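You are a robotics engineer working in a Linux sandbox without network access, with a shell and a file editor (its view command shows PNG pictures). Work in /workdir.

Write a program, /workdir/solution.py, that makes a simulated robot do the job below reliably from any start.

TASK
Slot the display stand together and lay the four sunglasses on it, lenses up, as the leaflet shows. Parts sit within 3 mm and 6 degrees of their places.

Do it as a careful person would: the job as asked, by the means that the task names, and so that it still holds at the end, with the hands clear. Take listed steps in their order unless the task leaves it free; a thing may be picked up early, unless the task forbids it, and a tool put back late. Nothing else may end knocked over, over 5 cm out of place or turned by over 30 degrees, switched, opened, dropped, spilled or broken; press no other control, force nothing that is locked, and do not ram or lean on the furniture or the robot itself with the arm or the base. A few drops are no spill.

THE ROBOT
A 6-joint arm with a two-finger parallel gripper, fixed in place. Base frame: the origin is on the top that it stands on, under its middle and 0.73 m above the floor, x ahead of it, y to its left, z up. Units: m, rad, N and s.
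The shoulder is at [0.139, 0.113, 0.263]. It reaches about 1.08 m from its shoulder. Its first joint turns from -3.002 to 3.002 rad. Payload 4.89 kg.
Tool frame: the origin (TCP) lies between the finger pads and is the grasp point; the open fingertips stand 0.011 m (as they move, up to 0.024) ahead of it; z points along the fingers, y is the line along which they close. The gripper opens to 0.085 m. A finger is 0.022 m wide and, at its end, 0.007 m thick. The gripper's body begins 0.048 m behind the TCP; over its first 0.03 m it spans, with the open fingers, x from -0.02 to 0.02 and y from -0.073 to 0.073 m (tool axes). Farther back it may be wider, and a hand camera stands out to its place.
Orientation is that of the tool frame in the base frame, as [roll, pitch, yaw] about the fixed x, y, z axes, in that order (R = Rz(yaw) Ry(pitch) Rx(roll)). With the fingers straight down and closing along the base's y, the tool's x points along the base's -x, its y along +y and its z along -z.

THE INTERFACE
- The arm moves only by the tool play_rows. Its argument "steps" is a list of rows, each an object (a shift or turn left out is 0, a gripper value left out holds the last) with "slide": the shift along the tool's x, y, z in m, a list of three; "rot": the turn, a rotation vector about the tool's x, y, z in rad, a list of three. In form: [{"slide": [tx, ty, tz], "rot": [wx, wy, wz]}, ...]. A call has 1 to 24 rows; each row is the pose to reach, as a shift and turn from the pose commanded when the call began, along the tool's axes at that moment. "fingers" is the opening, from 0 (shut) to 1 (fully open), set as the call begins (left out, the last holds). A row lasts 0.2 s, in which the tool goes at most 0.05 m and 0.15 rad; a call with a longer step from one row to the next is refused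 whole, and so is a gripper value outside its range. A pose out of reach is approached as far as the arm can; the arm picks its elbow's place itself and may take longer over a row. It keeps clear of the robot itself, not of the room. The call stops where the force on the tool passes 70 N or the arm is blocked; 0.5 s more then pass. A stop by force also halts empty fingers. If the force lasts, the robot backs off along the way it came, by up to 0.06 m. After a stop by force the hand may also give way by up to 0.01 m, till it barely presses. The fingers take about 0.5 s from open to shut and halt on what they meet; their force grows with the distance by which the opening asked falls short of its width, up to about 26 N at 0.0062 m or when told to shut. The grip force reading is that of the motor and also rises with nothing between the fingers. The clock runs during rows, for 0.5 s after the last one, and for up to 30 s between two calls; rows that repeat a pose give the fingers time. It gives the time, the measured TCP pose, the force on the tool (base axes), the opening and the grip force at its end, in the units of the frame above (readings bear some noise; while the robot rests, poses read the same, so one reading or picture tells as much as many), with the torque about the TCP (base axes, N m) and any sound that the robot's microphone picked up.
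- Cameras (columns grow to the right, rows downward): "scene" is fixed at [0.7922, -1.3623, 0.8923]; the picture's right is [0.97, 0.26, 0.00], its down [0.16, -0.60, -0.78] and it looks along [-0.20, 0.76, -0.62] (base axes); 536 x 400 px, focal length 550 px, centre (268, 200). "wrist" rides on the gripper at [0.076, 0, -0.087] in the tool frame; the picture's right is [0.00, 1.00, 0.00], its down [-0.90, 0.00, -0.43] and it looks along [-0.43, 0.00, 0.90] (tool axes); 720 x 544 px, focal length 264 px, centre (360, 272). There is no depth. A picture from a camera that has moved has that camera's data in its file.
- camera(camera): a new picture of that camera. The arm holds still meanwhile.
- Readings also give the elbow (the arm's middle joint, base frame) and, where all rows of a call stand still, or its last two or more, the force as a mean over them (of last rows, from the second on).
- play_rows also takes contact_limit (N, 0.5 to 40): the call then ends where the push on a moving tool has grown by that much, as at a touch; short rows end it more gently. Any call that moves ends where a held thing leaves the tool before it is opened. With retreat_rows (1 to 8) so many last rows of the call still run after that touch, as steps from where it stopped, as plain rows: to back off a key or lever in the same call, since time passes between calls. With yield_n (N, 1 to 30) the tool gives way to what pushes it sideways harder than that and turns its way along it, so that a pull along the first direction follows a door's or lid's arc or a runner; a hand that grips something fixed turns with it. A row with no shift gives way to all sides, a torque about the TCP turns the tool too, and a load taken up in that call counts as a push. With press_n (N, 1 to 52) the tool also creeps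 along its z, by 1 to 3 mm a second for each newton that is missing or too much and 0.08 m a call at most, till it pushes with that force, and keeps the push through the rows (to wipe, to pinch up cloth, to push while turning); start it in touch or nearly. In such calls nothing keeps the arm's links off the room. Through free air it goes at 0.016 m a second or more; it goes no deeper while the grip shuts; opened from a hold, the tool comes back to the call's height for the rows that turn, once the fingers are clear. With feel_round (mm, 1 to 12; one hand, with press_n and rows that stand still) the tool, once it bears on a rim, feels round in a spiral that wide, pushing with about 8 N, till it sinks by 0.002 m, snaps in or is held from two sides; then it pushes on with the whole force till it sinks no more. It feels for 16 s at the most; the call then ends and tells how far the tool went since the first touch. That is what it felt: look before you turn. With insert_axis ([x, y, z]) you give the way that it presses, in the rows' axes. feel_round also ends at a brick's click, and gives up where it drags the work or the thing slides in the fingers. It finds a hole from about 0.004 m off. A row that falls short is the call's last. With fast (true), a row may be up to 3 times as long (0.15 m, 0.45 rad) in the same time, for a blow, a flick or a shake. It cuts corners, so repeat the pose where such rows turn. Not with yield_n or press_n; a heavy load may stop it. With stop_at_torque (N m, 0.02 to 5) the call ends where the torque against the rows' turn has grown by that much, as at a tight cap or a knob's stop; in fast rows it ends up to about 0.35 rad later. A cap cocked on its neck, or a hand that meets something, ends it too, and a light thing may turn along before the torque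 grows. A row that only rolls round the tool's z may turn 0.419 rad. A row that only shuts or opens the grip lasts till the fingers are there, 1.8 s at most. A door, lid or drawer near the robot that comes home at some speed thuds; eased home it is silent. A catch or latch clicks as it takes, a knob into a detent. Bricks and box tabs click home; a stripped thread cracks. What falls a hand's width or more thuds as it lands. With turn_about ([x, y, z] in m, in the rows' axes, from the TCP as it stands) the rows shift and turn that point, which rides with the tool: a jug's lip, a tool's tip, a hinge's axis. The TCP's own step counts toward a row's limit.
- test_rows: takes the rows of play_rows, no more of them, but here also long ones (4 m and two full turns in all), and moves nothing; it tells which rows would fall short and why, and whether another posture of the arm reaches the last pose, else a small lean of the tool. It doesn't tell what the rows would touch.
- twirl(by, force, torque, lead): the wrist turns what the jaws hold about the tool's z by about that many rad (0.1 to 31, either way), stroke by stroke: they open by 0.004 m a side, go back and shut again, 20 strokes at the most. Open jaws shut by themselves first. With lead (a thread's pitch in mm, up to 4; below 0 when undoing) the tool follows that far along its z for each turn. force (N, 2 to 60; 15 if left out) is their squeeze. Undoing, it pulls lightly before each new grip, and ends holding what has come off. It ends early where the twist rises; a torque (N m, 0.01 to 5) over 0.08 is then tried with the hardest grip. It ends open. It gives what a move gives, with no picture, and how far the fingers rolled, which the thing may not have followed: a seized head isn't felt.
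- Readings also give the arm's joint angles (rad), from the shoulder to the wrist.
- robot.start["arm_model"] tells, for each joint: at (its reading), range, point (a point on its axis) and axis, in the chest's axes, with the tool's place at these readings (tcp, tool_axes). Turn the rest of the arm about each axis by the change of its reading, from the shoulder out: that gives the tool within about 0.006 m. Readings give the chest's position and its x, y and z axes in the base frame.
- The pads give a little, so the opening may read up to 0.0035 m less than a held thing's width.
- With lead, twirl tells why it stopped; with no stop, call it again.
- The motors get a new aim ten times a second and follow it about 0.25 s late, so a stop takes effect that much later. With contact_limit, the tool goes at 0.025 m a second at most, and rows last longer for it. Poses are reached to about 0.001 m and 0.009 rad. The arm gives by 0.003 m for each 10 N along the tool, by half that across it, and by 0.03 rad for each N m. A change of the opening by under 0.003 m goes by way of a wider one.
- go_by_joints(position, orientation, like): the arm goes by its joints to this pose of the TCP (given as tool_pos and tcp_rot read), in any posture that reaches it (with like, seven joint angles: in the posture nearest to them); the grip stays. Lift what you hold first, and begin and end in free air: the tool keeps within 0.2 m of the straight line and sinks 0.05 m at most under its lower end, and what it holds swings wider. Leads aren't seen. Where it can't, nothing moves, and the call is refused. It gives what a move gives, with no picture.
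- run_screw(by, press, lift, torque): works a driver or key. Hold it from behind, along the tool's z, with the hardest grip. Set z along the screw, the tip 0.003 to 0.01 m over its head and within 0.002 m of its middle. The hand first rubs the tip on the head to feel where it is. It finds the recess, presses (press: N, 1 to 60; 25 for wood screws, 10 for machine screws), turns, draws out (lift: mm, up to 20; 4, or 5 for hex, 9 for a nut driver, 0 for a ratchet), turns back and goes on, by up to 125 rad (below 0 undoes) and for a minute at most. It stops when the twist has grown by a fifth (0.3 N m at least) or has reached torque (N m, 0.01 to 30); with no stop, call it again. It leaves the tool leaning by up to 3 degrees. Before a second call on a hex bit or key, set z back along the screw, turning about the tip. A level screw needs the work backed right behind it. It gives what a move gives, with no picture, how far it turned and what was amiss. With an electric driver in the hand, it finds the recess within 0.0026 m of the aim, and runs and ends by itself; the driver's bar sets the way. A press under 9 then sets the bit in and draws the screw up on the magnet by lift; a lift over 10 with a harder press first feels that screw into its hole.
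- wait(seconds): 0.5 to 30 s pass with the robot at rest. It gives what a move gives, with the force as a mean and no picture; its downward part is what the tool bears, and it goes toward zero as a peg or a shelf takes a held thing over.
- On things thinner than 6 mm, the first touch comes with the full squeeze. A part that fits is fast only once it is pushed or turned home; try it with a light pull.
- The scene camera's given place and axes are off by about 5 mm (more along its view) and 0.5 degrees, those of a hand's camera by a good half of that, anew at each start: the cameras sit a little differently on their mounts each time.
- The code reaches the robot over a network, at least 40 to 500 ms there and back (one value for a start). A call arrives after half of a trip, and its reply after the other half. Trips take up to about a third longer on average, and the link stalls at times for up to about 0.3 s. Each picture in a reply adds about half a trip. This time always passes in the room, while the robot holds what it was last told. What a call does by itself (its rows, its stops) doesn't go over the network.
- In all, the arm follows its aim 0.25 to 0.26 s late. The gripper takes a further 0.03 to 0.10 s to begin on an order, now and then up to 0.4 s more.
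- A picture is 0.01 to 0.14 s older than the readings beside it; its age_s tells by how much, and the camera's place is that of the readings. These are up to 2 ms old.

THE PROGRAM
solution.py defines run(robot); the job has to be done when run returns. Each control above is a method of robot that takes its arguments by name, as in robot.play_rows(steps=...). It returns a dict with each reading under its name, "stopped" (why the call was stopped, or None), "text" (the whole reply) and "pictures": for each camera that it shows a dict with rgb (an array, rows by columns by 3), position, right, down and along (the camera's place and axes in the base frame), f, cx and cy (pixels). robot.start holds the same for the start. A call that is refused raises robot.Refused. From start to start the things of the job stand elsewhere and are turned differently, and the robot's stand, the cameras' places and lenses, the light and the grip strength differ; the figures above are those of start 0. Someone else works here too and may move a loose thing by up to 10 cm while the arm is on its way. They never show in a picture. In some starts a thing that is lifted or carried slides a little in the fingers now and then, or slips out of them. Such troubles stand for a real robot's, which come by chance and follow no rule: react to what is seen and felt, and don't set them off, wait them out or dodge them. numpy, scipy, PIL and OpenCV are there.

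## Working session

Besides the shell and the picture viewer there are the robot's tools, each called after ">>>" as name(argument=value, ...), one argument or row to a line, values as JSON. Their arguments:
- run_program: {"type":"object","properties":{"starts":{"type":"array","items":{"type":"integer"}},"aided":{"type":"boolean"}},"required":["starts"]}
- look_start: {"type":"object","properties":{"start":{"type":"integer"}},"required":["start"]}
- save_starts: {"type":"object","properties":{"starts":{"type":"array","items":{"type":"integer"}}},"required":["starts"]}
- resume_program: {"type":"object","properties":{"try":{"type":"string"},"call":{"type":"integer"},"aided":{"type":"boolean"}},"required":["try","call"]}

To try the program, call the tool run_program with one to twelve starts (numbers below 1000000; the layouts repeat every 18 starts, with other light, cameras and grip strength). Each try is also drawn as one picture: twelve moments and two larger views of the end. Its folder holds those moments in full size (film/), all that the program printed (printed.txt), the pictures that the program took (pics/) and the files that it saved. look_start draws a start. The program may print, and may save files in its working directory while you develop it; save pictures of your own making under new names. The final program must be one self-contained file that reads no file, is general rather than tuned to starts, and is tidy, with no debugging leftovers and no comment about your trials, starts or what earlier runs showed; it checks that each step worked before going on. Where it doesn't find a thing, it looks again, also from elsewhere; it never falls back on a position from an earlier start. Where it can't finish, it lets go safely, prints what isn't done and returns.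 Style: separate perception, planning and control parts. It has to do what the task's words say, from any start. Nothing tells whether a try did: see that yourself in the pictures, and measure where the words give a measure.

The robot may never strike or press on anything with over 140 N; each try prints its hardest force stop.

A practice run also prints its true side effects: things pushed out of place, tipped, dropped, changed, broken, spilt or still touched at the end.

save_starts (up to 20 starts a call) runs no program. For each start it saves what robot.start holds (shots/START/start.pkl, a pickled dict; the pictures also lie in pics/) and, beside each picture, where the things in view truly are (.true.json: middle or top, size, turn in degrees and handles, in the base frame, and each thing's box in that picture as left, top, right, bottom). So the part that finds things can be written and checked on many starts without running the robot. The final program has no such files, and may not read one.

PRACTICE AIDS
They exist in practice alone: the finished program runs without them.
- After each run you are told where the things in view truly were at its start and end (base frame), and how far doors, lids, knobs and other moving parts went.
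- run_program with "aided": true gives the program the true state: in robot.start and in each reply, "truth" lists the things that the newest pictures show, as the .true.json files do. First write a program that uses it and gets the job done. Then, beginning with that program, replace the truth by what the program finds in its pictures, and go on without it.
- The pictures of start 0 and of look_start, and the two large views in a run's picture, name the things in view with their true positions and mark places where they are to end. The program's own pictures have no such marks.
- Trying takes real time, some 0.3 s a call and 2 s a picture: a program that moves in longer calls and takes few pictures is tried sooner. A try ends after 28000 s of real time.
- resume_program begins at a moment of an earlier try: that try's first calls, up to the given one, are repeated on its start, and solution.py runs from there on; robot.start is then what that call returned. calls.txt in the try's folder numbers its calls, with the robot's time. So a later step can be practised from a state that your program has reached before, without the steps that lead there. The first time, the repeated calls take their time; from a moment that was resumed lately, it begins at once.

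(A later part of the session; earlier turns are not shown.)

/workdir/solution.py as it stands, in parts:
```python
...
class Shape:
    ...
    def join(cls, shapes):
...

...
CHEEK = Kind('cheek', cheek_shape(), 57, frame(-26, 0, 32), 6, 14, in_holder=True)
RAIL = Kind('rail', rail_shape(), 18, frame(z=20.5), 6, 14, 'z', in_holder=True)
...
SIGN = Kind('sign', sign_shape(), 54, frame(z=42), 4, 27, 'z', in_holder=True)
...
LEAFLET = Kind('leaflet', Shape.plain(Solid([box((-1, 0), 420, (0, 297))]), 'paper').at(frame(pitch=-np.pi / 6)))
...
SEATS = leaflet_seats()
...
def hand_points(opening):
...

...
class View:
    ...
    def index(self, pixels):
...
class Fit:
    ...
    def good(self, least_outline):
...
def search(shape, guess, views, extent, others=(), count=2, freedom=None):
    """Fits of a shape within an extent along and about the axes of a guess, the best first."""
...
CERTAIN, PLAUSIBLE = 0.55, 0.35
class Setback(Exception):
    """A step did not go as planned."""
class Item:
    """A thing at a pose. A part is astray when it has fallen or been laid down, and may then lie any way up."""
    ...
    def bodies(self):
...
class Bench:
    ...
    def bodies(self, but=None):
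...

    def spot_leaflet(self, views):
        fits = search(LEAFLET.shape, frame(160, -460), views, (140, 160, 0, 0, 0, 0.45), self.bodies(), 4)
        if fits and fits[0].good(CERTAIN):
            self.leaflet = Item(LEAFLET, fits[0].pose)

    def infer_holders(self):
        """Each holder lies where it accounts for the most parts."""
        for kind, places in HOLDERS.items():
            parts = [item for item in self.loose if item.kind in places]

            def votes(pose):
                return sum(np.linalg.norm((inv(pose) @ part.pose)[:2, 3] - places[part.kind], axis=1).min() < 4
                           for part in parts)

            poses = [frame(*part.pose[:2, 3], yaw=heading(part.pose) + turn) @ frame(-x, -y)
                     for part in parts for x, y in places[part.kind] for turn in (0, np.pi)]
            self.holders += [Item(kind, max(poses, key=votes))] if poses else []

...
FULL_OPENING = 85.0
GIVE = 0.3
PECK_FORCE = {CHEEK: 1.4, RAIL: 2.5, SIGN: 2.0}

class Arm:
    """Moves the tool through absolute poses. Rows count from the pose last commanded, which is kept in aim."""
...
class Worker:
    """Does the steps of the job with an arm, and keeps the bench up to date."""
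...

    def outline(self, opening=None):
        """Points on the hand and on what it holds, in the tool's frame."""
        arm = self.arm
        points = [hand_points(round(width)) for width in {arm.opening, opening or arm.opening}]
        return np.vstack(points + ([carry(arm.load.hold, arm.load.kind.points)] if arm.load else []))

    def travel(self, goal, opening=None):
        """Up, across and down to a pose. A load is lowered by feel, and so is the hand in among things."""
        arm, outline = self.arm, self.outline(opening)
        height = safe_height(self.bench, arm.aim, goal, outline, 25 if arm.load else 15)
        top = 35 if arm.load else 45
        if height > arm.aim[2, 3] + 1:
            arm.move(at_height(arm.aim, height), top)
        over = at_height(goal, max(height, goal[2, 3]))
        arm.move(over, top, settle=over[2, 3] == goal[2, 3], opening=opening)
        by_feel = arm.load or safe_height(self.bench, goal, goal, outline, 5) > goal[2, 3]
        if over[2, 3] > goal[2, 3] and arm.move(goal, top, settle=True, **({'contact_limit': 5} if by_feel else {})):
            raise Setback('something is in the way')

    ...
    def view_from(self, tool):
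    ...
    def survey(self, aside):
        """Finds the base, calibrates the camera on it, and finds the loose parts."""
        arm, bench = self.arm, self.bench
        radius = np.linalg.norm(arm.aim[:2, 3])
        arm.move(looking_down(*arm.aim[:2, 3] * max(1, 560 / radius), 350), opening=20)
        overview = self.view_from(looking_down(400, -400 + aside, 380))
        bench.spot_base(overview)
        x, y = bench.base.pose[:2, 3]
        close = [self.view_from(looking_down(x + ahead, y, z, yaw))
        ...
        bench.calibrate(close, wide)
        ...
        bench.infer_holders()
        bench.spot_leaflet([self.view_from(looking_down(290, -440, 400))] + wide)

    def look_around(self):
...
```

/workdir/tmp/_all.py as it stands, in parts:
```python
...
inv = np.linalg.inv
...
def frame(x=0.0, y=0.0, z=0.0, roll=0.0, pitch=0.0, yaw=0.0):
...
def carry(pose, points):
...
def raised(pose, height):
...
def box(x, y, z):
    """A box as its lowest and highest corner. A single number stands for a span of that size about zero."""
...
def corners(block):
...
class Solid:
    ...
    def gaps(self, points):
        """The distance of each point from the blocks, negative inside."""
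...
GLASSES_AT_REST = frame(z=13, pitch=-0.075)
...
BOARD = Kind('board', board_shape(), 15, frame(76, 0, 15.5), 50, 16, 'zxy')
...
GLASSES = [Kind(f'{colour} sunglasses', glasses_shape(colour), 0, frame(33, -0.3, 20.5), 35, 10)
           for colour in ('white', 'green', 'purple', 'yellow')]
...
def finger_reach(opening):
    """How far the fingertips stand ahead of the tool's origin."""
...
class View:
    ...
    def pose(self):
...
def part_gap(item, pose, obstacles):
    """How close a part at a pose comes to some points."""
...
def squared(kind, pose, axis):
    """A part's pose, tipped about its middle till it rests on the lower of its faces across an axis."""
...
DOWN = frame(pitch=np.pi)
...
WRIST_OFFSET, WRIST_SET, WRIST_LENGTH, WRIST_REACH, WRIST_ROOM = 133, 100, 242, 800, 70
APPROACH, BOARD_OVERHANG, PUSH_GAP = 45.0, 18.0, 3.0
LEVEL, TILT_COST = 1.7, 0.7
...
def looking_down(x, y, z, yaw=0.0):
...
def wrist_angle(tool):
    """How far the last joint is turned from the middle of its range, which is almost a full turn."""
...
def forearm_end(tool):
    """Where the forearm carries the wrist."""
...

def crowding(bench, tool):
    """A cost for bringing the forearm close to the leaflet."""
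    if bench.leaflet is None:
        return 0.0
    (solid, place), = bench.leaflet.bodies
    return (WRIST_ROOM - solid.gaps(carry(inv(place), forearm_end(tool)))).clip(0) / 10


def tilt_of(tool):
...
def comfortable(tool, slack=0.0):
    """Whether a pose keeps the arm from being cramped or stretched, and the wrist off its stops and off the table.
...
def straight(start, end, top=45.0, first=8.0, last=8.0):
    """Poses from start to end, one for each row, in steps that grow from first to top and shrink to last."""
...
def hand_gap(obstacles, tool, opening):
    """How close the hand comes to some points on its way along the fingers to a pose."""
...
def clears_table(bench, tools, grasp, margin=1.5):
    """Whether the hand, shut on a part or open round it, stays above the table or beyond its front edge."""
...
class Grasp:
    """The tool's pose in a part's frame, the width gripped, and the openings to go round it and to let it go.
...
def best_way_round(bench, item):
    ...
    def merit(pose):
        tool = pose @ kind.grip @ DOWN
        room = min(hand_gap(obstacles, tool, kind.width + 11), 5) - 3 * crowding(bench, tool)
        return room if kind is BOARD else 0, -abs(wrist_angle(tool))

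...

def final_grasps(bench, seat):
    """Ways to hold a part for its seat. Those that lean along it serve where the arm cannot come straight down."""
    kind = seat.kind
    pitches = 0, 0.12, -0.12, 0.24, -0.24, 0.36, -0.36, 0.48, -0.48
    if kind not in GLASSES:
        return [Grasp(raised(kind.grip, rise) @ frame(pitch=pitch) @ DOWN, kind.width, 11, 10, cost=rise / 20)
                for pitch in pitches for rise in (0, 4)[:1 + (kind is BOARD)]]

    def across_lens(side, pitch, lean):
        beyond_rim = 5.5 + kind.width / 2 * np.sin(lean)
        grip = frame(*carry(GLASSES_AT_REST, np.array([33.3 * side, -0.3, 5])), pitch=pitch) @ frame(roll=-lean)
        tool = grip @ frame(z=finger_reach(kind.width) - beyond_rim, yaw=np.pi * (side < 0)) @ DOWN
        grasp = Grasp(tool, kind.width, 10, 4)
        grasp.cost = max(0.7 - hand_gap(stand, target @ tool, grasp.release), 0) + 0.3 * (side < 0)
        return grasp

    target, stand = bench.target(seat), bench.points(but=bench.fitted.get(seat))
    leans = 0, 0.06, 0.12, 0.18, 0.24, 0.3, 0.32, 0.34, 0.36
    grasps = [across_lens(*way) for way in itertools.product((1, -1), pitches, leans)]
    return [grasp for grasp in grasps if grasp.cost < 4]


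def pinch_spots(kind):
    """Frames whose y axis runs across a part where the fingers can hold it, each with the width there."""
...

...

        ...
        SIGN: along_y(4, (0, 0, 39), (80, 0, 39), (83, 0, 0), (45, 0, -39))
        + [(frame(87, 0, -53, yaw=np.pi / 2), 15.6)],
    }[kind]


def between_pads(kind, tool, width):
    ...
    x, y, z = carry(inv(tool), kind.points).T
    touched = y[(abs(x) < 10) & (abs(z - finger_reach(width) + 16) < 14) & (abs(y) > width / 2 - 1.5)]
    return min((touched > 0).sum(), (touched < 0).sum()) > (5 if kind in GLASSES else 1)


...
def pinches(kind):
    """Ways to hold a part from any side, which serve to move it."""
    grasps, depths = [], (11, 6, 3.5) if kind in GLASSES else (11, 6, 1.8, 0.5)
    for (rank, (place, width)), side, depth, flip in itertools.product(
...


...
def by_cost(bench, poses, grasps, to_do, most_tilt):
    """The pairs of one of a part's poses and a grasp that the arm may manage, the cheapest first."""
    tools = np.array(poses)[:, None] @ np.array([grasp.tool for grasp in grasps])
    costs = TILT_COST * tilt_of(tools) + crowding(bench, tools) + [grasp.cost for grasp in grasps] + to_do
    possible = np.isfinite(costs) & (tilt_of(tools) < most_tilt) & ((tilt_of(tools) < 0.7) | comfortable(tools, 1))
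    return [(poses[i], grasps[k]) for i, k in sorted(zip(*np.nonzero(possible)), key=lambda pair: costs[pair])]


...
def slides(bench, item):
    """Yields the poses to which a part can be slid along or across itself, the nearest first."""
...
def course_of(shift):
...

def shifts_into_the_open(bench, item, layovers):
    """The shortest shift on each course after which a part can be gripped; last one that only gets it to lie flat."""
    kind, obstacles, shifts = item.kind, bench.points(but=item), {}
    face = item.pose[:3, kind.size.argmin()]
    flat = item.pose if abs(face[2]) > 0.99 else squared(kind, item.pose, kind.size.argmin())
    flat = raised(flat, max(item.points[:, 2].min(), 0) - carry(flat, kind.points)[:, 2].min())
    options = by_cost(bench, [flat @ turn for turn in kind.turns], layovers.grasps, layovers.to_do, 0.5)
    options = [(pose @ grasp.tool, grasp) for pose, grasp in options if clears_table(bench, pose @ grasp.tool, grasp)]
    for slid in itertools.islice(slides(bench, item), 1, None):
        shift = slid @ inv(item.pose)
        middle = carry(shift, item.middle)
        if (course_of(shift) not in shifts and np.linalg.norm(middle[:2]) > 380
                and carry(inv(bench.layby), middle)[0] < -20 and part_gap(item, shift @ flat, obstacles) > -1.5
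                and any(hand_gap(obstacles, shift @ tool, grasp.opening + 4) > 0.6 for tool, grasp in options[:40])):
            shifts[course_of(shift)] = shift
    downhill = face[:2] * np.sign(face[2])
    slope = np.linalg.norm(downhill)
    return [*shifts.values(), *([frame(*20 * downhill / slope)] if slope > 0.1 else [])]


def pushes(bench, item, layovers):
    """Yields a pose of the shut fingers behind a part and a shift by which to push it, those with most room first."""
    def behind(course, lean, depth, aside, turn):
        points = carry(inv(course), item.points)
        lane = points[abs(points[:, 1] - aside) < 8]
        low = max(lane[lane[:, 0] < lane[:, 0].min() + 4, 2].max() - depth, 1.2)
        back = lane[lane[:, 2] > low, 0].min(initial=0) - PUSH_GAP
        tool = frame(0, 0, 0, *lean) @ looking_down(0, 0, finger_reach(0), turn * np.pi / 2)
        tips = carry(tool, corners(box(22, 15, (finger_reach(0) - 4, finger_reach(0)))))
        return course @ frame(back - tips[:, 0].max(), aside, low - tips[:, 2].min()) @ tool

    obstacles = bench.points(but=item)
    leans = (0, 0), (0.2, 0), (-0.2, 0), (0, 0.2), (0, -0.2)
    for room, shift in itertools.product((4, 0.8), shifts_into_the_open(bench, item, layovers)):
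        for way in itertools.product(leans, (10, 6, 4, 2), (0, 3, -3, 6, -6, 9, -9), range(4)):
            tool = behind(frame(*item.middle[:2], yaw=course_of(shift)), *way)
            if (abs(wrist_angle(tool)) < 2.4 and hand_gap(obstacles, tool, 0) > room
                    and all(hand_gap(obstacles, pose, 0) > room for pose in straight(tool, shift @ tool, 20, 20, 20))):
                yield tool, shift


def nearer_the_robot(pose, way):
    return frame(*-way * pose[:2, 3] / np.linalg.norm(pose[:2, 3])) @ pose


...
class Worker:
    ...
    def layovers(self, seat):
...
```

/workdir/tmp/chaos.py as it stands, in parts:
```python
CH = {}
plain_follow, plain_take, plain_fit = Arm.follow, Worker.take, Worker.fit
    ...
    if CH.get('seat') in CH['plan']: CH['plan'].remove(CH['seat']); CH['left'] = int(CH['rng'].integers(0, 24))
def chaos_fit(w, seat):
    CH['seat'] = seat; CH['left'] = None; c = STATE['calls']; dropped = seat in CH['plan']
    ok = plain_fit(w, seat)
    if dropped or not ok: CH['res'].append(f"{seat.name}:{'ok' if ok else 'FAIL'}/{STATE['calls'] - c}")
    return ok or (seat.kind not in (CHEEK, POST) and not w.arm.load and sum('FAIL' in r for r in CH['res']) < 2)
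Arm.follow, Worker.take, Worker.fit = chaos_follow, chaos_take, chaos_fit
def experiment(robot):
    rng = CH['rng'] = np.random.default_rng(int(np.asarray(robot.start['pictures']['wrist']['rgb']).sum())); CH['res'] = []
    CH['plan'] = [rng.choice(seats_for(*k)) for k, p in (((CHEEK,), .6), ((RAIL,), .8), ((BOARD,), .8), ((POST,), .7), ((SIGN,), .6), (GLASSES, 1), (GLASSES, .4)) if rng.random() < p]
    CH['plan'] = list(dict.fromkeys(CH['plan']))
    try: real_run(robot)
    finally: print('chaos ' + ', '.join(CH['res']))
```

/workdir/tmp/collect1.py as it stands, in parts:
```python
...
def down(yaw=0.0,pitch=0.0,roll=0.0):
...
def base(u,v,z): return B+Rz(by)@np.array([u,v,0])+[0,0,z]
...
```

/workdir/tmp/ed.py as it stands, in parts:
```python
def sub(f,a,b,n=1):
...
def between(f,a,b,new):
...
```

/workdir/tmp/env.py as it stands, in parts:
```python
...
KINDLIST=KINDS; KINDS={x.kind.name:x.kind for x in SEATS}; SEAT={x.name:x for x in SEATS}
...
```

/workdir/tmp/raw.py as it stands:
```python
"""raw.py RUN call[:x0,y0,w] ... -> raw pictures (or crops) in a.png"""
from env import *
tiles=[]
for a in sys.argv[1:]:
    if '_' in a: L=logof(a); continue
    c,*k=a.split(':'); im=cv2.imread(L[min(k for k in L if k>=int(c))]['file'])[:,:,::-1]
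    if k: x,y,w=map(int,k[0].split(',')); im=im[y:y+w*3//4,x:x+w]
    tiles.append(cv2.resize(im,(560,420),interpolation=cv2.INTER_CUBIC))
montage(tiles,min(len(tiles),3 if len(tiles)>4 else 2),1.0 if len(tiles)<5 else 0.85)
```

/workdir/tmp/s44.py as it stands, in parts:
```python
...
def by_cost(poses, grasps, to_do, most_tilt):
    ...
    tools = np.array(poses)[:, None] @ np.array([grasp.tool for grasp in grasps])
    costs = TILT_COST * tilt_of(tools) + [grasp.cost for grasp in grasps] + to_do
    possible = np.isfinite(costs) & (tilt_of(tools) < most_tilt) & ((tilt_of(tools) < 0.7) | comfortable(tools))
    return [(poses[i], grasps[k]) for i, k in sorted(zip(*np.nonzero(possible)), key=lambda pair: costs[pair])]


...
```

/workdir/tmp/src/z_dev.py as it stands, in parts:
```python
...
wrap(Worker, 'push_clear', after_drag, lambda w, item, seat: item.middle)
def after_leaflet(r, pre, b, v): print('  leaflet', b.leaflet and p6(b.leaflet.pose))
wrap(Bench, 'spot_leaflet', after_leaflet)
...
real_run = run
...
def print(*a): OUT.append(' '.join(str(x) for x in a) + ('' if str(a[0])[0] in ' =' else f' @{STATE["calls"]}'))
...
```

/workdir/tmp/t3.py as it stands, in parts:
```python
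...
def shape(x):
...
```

```bash
cd /workdir/tmp; cat ed.py; cat bm.py; python3 - <<'E'
from ed import *
sub('d','''def crowding(bench, tool):
    """A cost for bringing the forearm close to the leaflet."""
    if bench.leaflet is None:
        return 0.0
    (solid, place), = bench.leaflet.bodies
    return (WRIST_ROOM - solid.gaps(carry(inv(place), forearm_end(tool)))).clip(0) / 10
''','''def crowding(bench, tool):
    """By how much the forearm comes too close to the leaflet."""
    if bench.leaflet is None:
        return np.zeros(tool.shape[:-2])
    (solid, place), = bench.leaflet.bodies
    return (WRIST_ROOM + 8 - solid.gaps(carry(inv(place), forearm_end(tool)))).clip(0)
''')
sub('d',"- 3 * crowding(bench, tool)","- crowding(bench, tool) / 3")
sub('d','''    costs = TILT_COST * tilt_of(tools) + crowding(bench, tools) + [grasp.cost for grasp in grasps] + to_do
    possible = np.isfinite(costs) & (tilt_of(tools) < most_tilt) & ((tilt_of(tools) < 0.7) | comfortable(tools, 1))
''','''    costs = TILT_COST * tilt_of(tools) + [grasp.cost for grasp in grasps] + to_do
    possible = (np.isfinite(costs) & (crowding(bench, tools) == 0) & (tilt_of(tools) < most_tilt)
                & ((tilt_of(tools) < 0.7) | comfortable(tools, 1)))
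''')
between('d','def final_grasps','def pinch_spots','''def final_grasps(bench, seat):
    """Ways to hold a part for its seat. Those that lean along it serve where the arm cannot come straight down."""
    def across_lens(side, pitch, lean):
        beyond_rim = 5.5 + kind.width / 2 * np.sin(lean)
        grip = frame(*carry(GLASSES_AT_REST, np.array([33.3 * side, -0.3, 5])), pitch=pitch) @ frame(roll=-lean)
        tool = grip @ frame(z=finger_reach(kind.width) - beyond_rim, yaw=np.pi * (side < 0)) @ DOWN
        grasp = Grasp(tool, kind.width, 10, 4)
        grasp.cost = max(0.7 - hand_gap(stand, target @ tool, grasp.release), 0) + 0.3 * (side < 0)
        return grasp

    kind, target, stand = seat.kind, bench.target(seat), bench.points(but=bench.fitted.get(seat))
    pitches = 0, 0.12, -0.12, 0.24, -0.24, 0.36, -0.36, 0.48, -0.48
    if kind in GLASSES:
        leans = 0, 0.06, 0.12, 0.18, 0.24, 0.3, 0.32, 0.34, 0.36
        grasps = [across_lens(*way) for way in itertools.product((1, -1), pitches, leans)]
    else:
        grasps = [Grasp(raised(kind.grip, rise) @ frame(pitch=pitch) @ DOWN, kind.width, 11, 10, cost=rise / 20)
                  for pitch in pitches for rise in (0, 4)[:1 + (kind is BOARD)]]
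    return [grasp for grasp in grasps if grasp.cost < 4 and not crowding(bench, target @ grasp.tool)]


''')
sub('d',"frame(87, 0, -53, yaw","frame(87, 0, -53.6, yaw")
between('d','def shifts_into_the_open','def nearer_the_robot','''def shifts_into_the_open(bench, item, layovers):
    """The shortest shift on each course after which a part can be gripped; last one that only gets it to lie flat.

    A part that leans on something may go on leaning as it slides, or come to lie flat.
    """
    def grips_on(pose):
        options = by_cost(bench, [pose @ turn for turn in kind.turns], layovers.grasps, layovers.to_do, 0.5)
        tools = ((turned @ grasp.tool, grasp) for turned, grasp in options)
        return [(tool, grasp) for tool, grasp in tools if clears_table(bench, tool, grasp)][:40]

    def in_the_open(shift, pose, grips):
        return part_gap(item, shift @ pose, obstacles) > -1.5 and any(
            hand_gap(obstacles, shift @ tool, grasp.opening + 4) > 0.6 and not crowding(bench, shift @ tool)
            for tool, grasp in grips)

    kind, obstacles, shifts = item.kind, bench.points(but=item), {}
    face = item.pose[:3, kind.size.argmin()]
    downhill = face[:2] * np.sign(face[2])
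    slope = np.linalg.norm(downhill)
    flat = squared(kind, item.pose, kind.size.argmin())
    flat = raised(flat, max(item.points[:, 2].min(), 0) - carry(flat, kind.points)[:, 2].min())
    outcomes = [(pose, grips_on(pose)) for pose in [item.pose] + [flat] * int(slope > 0.14)]
    for slid in itertools.islice(slides(bench, item), 1, None):
        shift = slid @ inv(item.pose)
        middle = carry(shift, item.middle)
        if (course_of(shift) not in shifts and np.linalg.norm(middle[:2]) > 380
                and carry(inv(bench.layby), middle)[0] < -20 and any(in_the_open(shift, *way) for way in outcomes)):
            shifts[course_of(shift)] = shift
    return [*shifts.values(), *([frame(*20 * downhill / slope)] if slope > 0.1 else [])]


def pushes(bench, item, layovers):
    """Yields a pose of the shut fingers behind a part and a shift by which to push it, those with most room first.

    Sunglasses that stand on edge are pushed near their top, so that they tip over lenses up.
    """
    def behind(course, lean, depth, aside, turn):
        points = carry(inv(course), item.points)
        lane = points[abs(points[:, 1] - aside) < 8]
        low = max(lane[on_edge | (lane[:, 0] < lane[:, 0].min() + 4), 2].max() - depth, 1.2)
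        back = lane[lane[:, 2] > low, 0].min(initial=np.inf if on_edge else 0) - PUSH_GAP
        tool = frame(0, 0, 0, *lean) @ looking_down(0, 0, finger_reach(0), turn * np.pi / 2)
        tips = carry(tool, corners(box(22, 15, (finger_reach(0) - 4, finger_reach(0)))))
        return course @ frame(back - tips[:, 0].max(), aside, low - tips[:, 2].min()) @ tool

    def free(tool, room):
        return hand_gap(obstacles, tool, 0) > room and not crowding(bench, tool)

    obstacles, facing = bench.points(but=item), item.pose[:3, 2]
    on_edge = item.kind in GLASSES and abs(facing[2]) < 0.6
    shifts = [frame(*-20 * facing[:2])] if on_edge else shifts_into_the_open(bench, item, layovers)
    leans = (0, 0), (0.2, 0), (-0.2, 0), (0, 0.2), (0, -0.2)
    asides = (22, -22, 34, -34) if on_edge else (0, 3, -3, 6, -6, 9, -9)
    for room, shift in itertools.product((4, 0.8), shifts):
        for way in itertools.product(leans, (10, 6, 4, 2), asides, range(4)):
            tool = behind(frame(*item.middle[:2], yaw=course_of(shift)), *way)
            if (abs(wrist_angle(tool)) < 2.4 and free(tool, room)
                    and all(free(pose, room) for pose in straight(tool, shift @ tool, 20, 20, 20))):
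                yield tool, shift


''')
E
python3 why.py 059_start102 746 "white sunglasses" | tail -2; for a in "98 432" "101 452" "102 538" "103 692"; do python3 why.py 059_start$a sign | tail -n +5; done; python3 why.py 059_start99 396 "board of step 2" | tail -2
```

```text
def sub(f,a,b,n=1):
    f='/workdir/tmp/src/'+[x for x in __import__('os').listdir('/workdir/tmp/src') if x.startswith(f)][0]
    s=open(f).read(); assert a in s,(f,a); open(f,'w').write(s.replace(a,b,n))
def between(f,a,b,new):
    f='/workdir/tmp/src/'+[x for x in __import__('os').listdir('/workdir/tmp/src') if x.startswith(f)][0]
    s=open(f).read(); i=s.index(a); j=s.index(b,i) if b else len(s); open(f,'w').write(s[:i]+new+s[j:])
"""benchmark of spot_missing on every first look after a slip"""
from env import *
import re,surveys
def cases(pats):
    for d in sorted(sum((glob.glob(f'/workdir/runs/{p}*') for p in pats),[])):
        try: T=open(d+'/trace.txt').read(); L=logof(d.split('/')[-1])
        except Exception: continue
        for name,c in re.findall(r': the (.*) slipped out of the fingers @(\d+)',T):
            C=[k for k in L if k>int(c)][:4]
            if not C: continue
            C=C[:4 if L[C[0]]['state'].get('layby') is not None else 3]
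            yield d.split('/')[-1],int(c),KINDS[name],[L[k] for k in C]
if __name__=='__main__':
  for run,c,kind,ls in cases(sys.argv[1].split(',')):
    if len(sys.argv)>2 and not any(w in kind.name for w in sys.argv[2].split(',')): continue
    V=[scene_of(l)[0] for l in ls]; b=scene_of(ls[-1])[1]
    T=[1000*np.array(t['centre']) for l in ls for t in l['truth'] or [] if surveys.NAMES.get(t['name'],t['name'])==kind.name]
    T=[t for t in T if all(np.linalg.norm(t-i.pose[:3,3])>17 for i in b.items() if i.kind is kind)]
    import _all; got={}; orig=search_any_way_up
    def spy(*a,**k): got['f']=orig(*a,**k); return got['f']
    _all.search_any_way_up=spy; t0=time.time(); ok=b.spot_missing(kind,V)
    p=b.loose[-1].pose[:3,3] if ok else None
    print(run,c,kind.name,'found' if ok else 'NONE',ok and b.loose[-1].astray,p,'err',round(np.linalg.norm(p-T[0]),1) if ok and T else None,[fs(f) for f in got['f'][:2]],f'{time.time()-t0:.0f}s',flush=True)
shifts [array([-4.8,  1.4]), array([-4.86,  1.16]), array([-4.72,  1.64]), array([ 4.8, -1.4]), array([ 4.86, -1.16]), array([ 4.72, -1.64]), array([-1.4, -4.8]), array([1.4, 4.8]), array([ -5.79, -19.14])]
push [(array([ 488.36, -225.59,   51.29]), array([ 5.36, 17.73])), (array([ 488.36, -225.59,   51.29]), array([ 5.36, 17.73]))]
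room 2.2 table True todo 5.8 tilt 0.00 w 15.6 [ 87.  18. -54.] [  -0. -100.   -0.]
room 6.4 table True todo 5.8 tilt 0.00 w 15.6 [ 87.  23. -54.] [  -0. -100.   -0.]
room 2.2 table True todo 5.8 tilt 0.00 w 15.6 [ 87.  18. -54.] [  -0. -100.   -0.]
room -1.1 table True todo 6.4 tilt 0.79 w 15.6 [ 87.  13. -67.] [ -0. -71.  71.]
room -1.1 table True todo 6.7 tilt 0.79 w 15.6 [ 87.  13. -67.] [ -0. -71.  71.]
room -2.6 table True todo 6.4 tilt 0.79 w 15.6 [ 87. -13. -67.] [ 0. 71. 71.]
{(15.6, True, np.True_, np.True_): 8, (15.6, True, np.False_, np.True_): 4}
shifts []
push []
room -2.6 table False todo 7.2 tilt 0.00 w 15.6 [ 87. -23. -54.] [  0. 100.   0.]
room -2.6 table False todo 7.3 tilt 0.00 w 15.6 [ 87. -23. -54.] [  0. 100.   0.]
room -2.6 table False todo 5.8 tilt 0.00 w 15.6 [ 87.  23. -54.] [  -0. -100.   -0.]
{(15.6, False, np.False_, np.True_): 12}
shifts []
push []
room 2.7 table True todo 5.8 tilt 0.02 w 15.6 [ 87.  23. -54.] [  -0. -100.   -0.]
room 2.7 table True todo 5.8 tilt 0.02 w 15.6 [ 87.  23. -54.] [  -0. -100.   -0.]
room 3.8 table True todo 6.5 tilt 0.02 w 15.6 [ 87. -23. -54.] [  0. 100.   0.]
room -0.2 table True todo 6.5 tilt 0.02 w 15.6 [ 87. -18. -54.] [  0. 100.   0.]
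room -0.2 table True todo 6.5 tilt 0.02 w 15.6 [ 87. -18. -54.] [  0. 100.   0.]
room -1.3 table True todo 7.1 tilt 0.80 w 15.6 [ 87. -13. -67.] [ 0. 71. 71.]
{(15.6, True, np.True_, np.True_): 4, (15.6, True, np.False_, np.True_): 8}
shifts [array([94.9 , 96.02]), array([ 96.65, 108.09]), array([ 97.41, 120.57]), array([-183.3 , -205.01]), array([-207.37, -209.81])]
push [(array([ 204.63, -241.03,   45.42]), array([94.9 , 96.02])), (array([ 204.63, -241.03,   45.42]), array([94.9 , 96.02]))]
room 1.8 table True todo 5.8 tilt 0.01 w 15.6 [ 87.  18. -54.] [  -0. -100.   -0.]
room 6.0 table True todo 5.8 tilt 0.01 w 15.6 [ 87.  23. -54.] [  -0. -100.   -0.]
room 1.8 table True todo 5.8 tilt 0.01 w 15.6 [ 87.  18. -54.] [  -0. -100.   -0.]
room -0.8 table True todo 6.4 tilt 0.77 w 15.6 [ 87.  13. -67.] [ -0. -71.  71.]
room -0.8 table True todo 6.7 tilt 0.77 w 15.6 [ 87.  13. -67.] [ -0. -71.  71.]
room -2.1 table True todo 6.4 tilt 0.77 w 15.6 [ 87. -13. -67.] [ 0. 71. 71.]
{(15.6, True, np.True_, np.True_): 8, (15.6, True, np.False_, np.True_): 4}
shifts [array([24.99, -0.71]), array([24.92, -1.96]), array([29.99,  0.65]), array([  8.54, 299.88])]
push [(array([ 223.92, -127.23,   44.8 ]), array([24.99, -0.71])), (array([ 223.92, -127.23,   44.8 ]), array([24.99, -0.71]))]
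shifts [array([-9.87,  1.59]), array([-14.91,   1.65]), array([-24.95,   1.5 ]), array([ -0.88, -19.98])]
push [(array([ 437.2 , -553.46,   31.  ]), array([-9.87,  1.59])), (array([ 437.68, -550.5 ,   32.2 ]), array([-9.87,  1.59]))]
```

```bash
cd /workdir/tmp; cat > cnt.py <<'E'
from env import *
print([(k.name,len(pinches(k))) for k in KINDLIST[:6]])
E
python3 cnt.py; python3 - <<'E'
from ed import *
sub('d',"frame(87, 0, -53.6, yaw","frame(87, 0, -53.3, yaw")
sub('d',"touched = y[(abs(x) < 10) &","touched = y[(abs(x) < 11) &")
sub('d',"(11, 6, 1.8, 0.5)","(11, 6, 1.8, 0.8)")
E
python3 cnt.py; python3 why.py 059_start101 452 sign | tail -n +5; python3 raw.py 059_start100 363:150,0,400 365:250,0,400 367:50,0,400 366
```

```text
[('cheek', 716), ('rail', 714), ('board', 688), ('post', 884), ('sign', 394), ('white sunglasses', 446)]
[('cheek', 716), ('rail', 714), ('board', 688), ('post', 884), ('sign', 398), ('white sunglasses', 450)]
room -1.6 table True todo 4.7 tilt 0.00 w 15.6 [ 87. -24. -53.] [  0. 100.   0.]
room -1.6 table True todo 4.7 tilt 0.00 w 15.6 [ 87. -24. -53.] [  0. 100.   0.]
room -1.6 table True todo 4.7 tilt 0.00 w 15.6 [ 87.  24. -53.] [  -0. -100.   -0.]
room -2.6 table False todo 6.2 tilt 0.00 w 15.6 [ 87. -23. -53.] [  0. 100.   0.]
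room -2.6 table False todo 6.2 tilt 0.00 w 15.6 [ 87. -23. -53.] [  0. 100.   0.]
room -2.6 table False todo 5.8 tilt 0.00 w 15.6 [ 87.  23. -53.] [  -0. -100.   -0.]
{(15.6, True, np.False_, np.True_): 4, (15.6, False, np.False_, np.True_): 12}
shifts [array([ 0.88, 14.97]), array([89.85, -5.26]), array([90.  , -0.76])]
push [(array([272.92,  68.89,  25.42]), array([89.85, -5.26])), (array([276.41,  68.69,  25.42]), array([89.85, -5.26]))]
```

View /workdir/tmp/a.png

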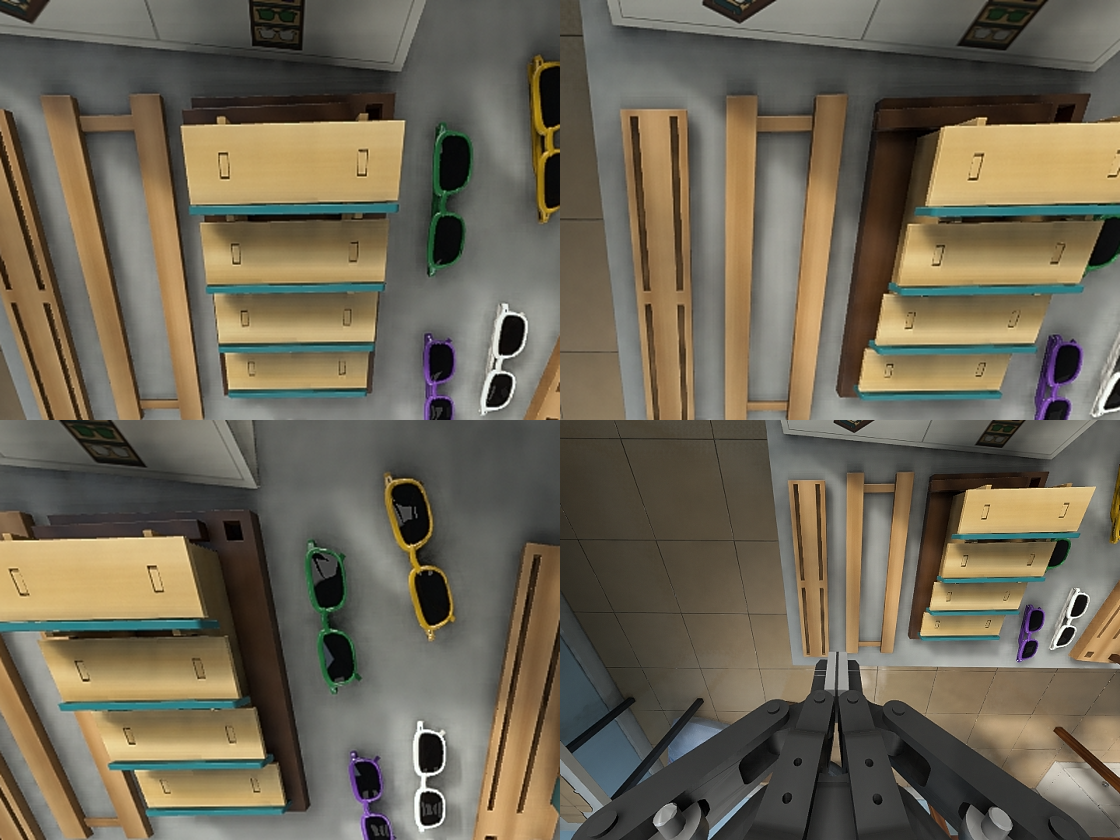

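```bash
cd /workdir/tmp; python3 - <<'E'
from ed import *
between('c','    def spot_leaflet','    def infer_holders','''    def spot_leaflet(self, views):
        """Looks for the leaflet, which stands behind the base; tells whether it was found."""
        behind = frame(*self.base.pose[:2, 3] - (250, 60))
        fits = search(LEAFLET.shape, behind, views, (100, 120, 0, 0, 0, 0.45), self.bodies(), 6)
        if fits and fits[0].good(CERTAIN):
            self.leaflet = Item(LEAFLET, fits[0].pose)
        return self.leaflet is not None

''')
sub('e','''        bench.spot_leaflet([self.view_from(looking_down(290, -440, 400))] + wide)
''','''        for left, yaw in (0, -1.57), (-60, 0):
            close.append(self.view_from(looking_down(x - 90, y + left, 400, yaw)))
            if bench.spot_leaflet(close):
                break
''')
between('e','    def outline','    def travel','''    def outline(self, opening=None):
        """Points on the hand and on what it holds, in the tool's frame. A part that is held flat may droop."""
        arm, load = self.arm, self.arm.load
        points = [hand_points(round(width)) for width in {arm.opening, opening or arm.opening}]
        if load:
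            points += [carry(load.hold, load.kind.points) + (0, 0, droop)
                       for droop in {0, 0 if load.kind.in_holder else DROOP}]
        return np.vstack(points)

''')
sub('e',"GIVE = 0.3\n","GIVE, DROOP = 0.3, 35.0\n")
s=open('chaos.py').read()
s=s[:s.index('def chaos_fit')]+'''def chaos_fit(w, seat):
    CH['seat'] = seat; CH['left'] = None; c = CH['c'] = STATE['calls']; dropped = seat in CH['plan']
    if seat.kind in STOP: return False
    ok = plain_fit(w, seat)
    if dropped or not ok: CH['res'].append(f"{seat.name}:{'ok' if ok else 'FAIL'}/{STATE['calls'] - c}")
    return ok
plain_around = Worker.look_around
def chaos_around(w):
    if STATE['calls'] - CH['c'] > 260: raise Setback('too long')
    plain_around(w)
Arm.follow, Worker.take, Worker.fit, Worker.look_around = chaos_follow, chaos_take, chaos_fit, chaos_around
def experiment(robot):
    rng = CH['rng'] = np.random.default_rng(int(np.asarray(robot.start['pictures']['wrist']['rgb']).sum())); CH['res'] = []
    CH['plan'] = [s for s in SEATS if rng.random() < ODDS.get(s.kind, 0)]
    try: real_run(robot)
    finally: print('chaos ' + ', '.join(CH['res']))
'''
open('chaos_core.py','w').write(s)
open('chaosA.py','w').write(s+"STOP = [BOARD]; ODDS = {CHEEK: 1, RAIL: 1}\n")
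open('chaosB.py','w').write(s+"STOP = []; ODDS = {BOARD: 0.3, SIGN: 0.5, **{k: 0.8 for k in GLASSES}}\n")
E
sed -i "s/def after_leaflet(r, pre, b, v): print/def after_leaflet(r, pre, b, v): print/" src/z_dev.py; python3 build.py chaosA.py; python3 -c "import ast;ast.parse(open('/workdir/solution.py').read())"
```

```text
(no output)
```

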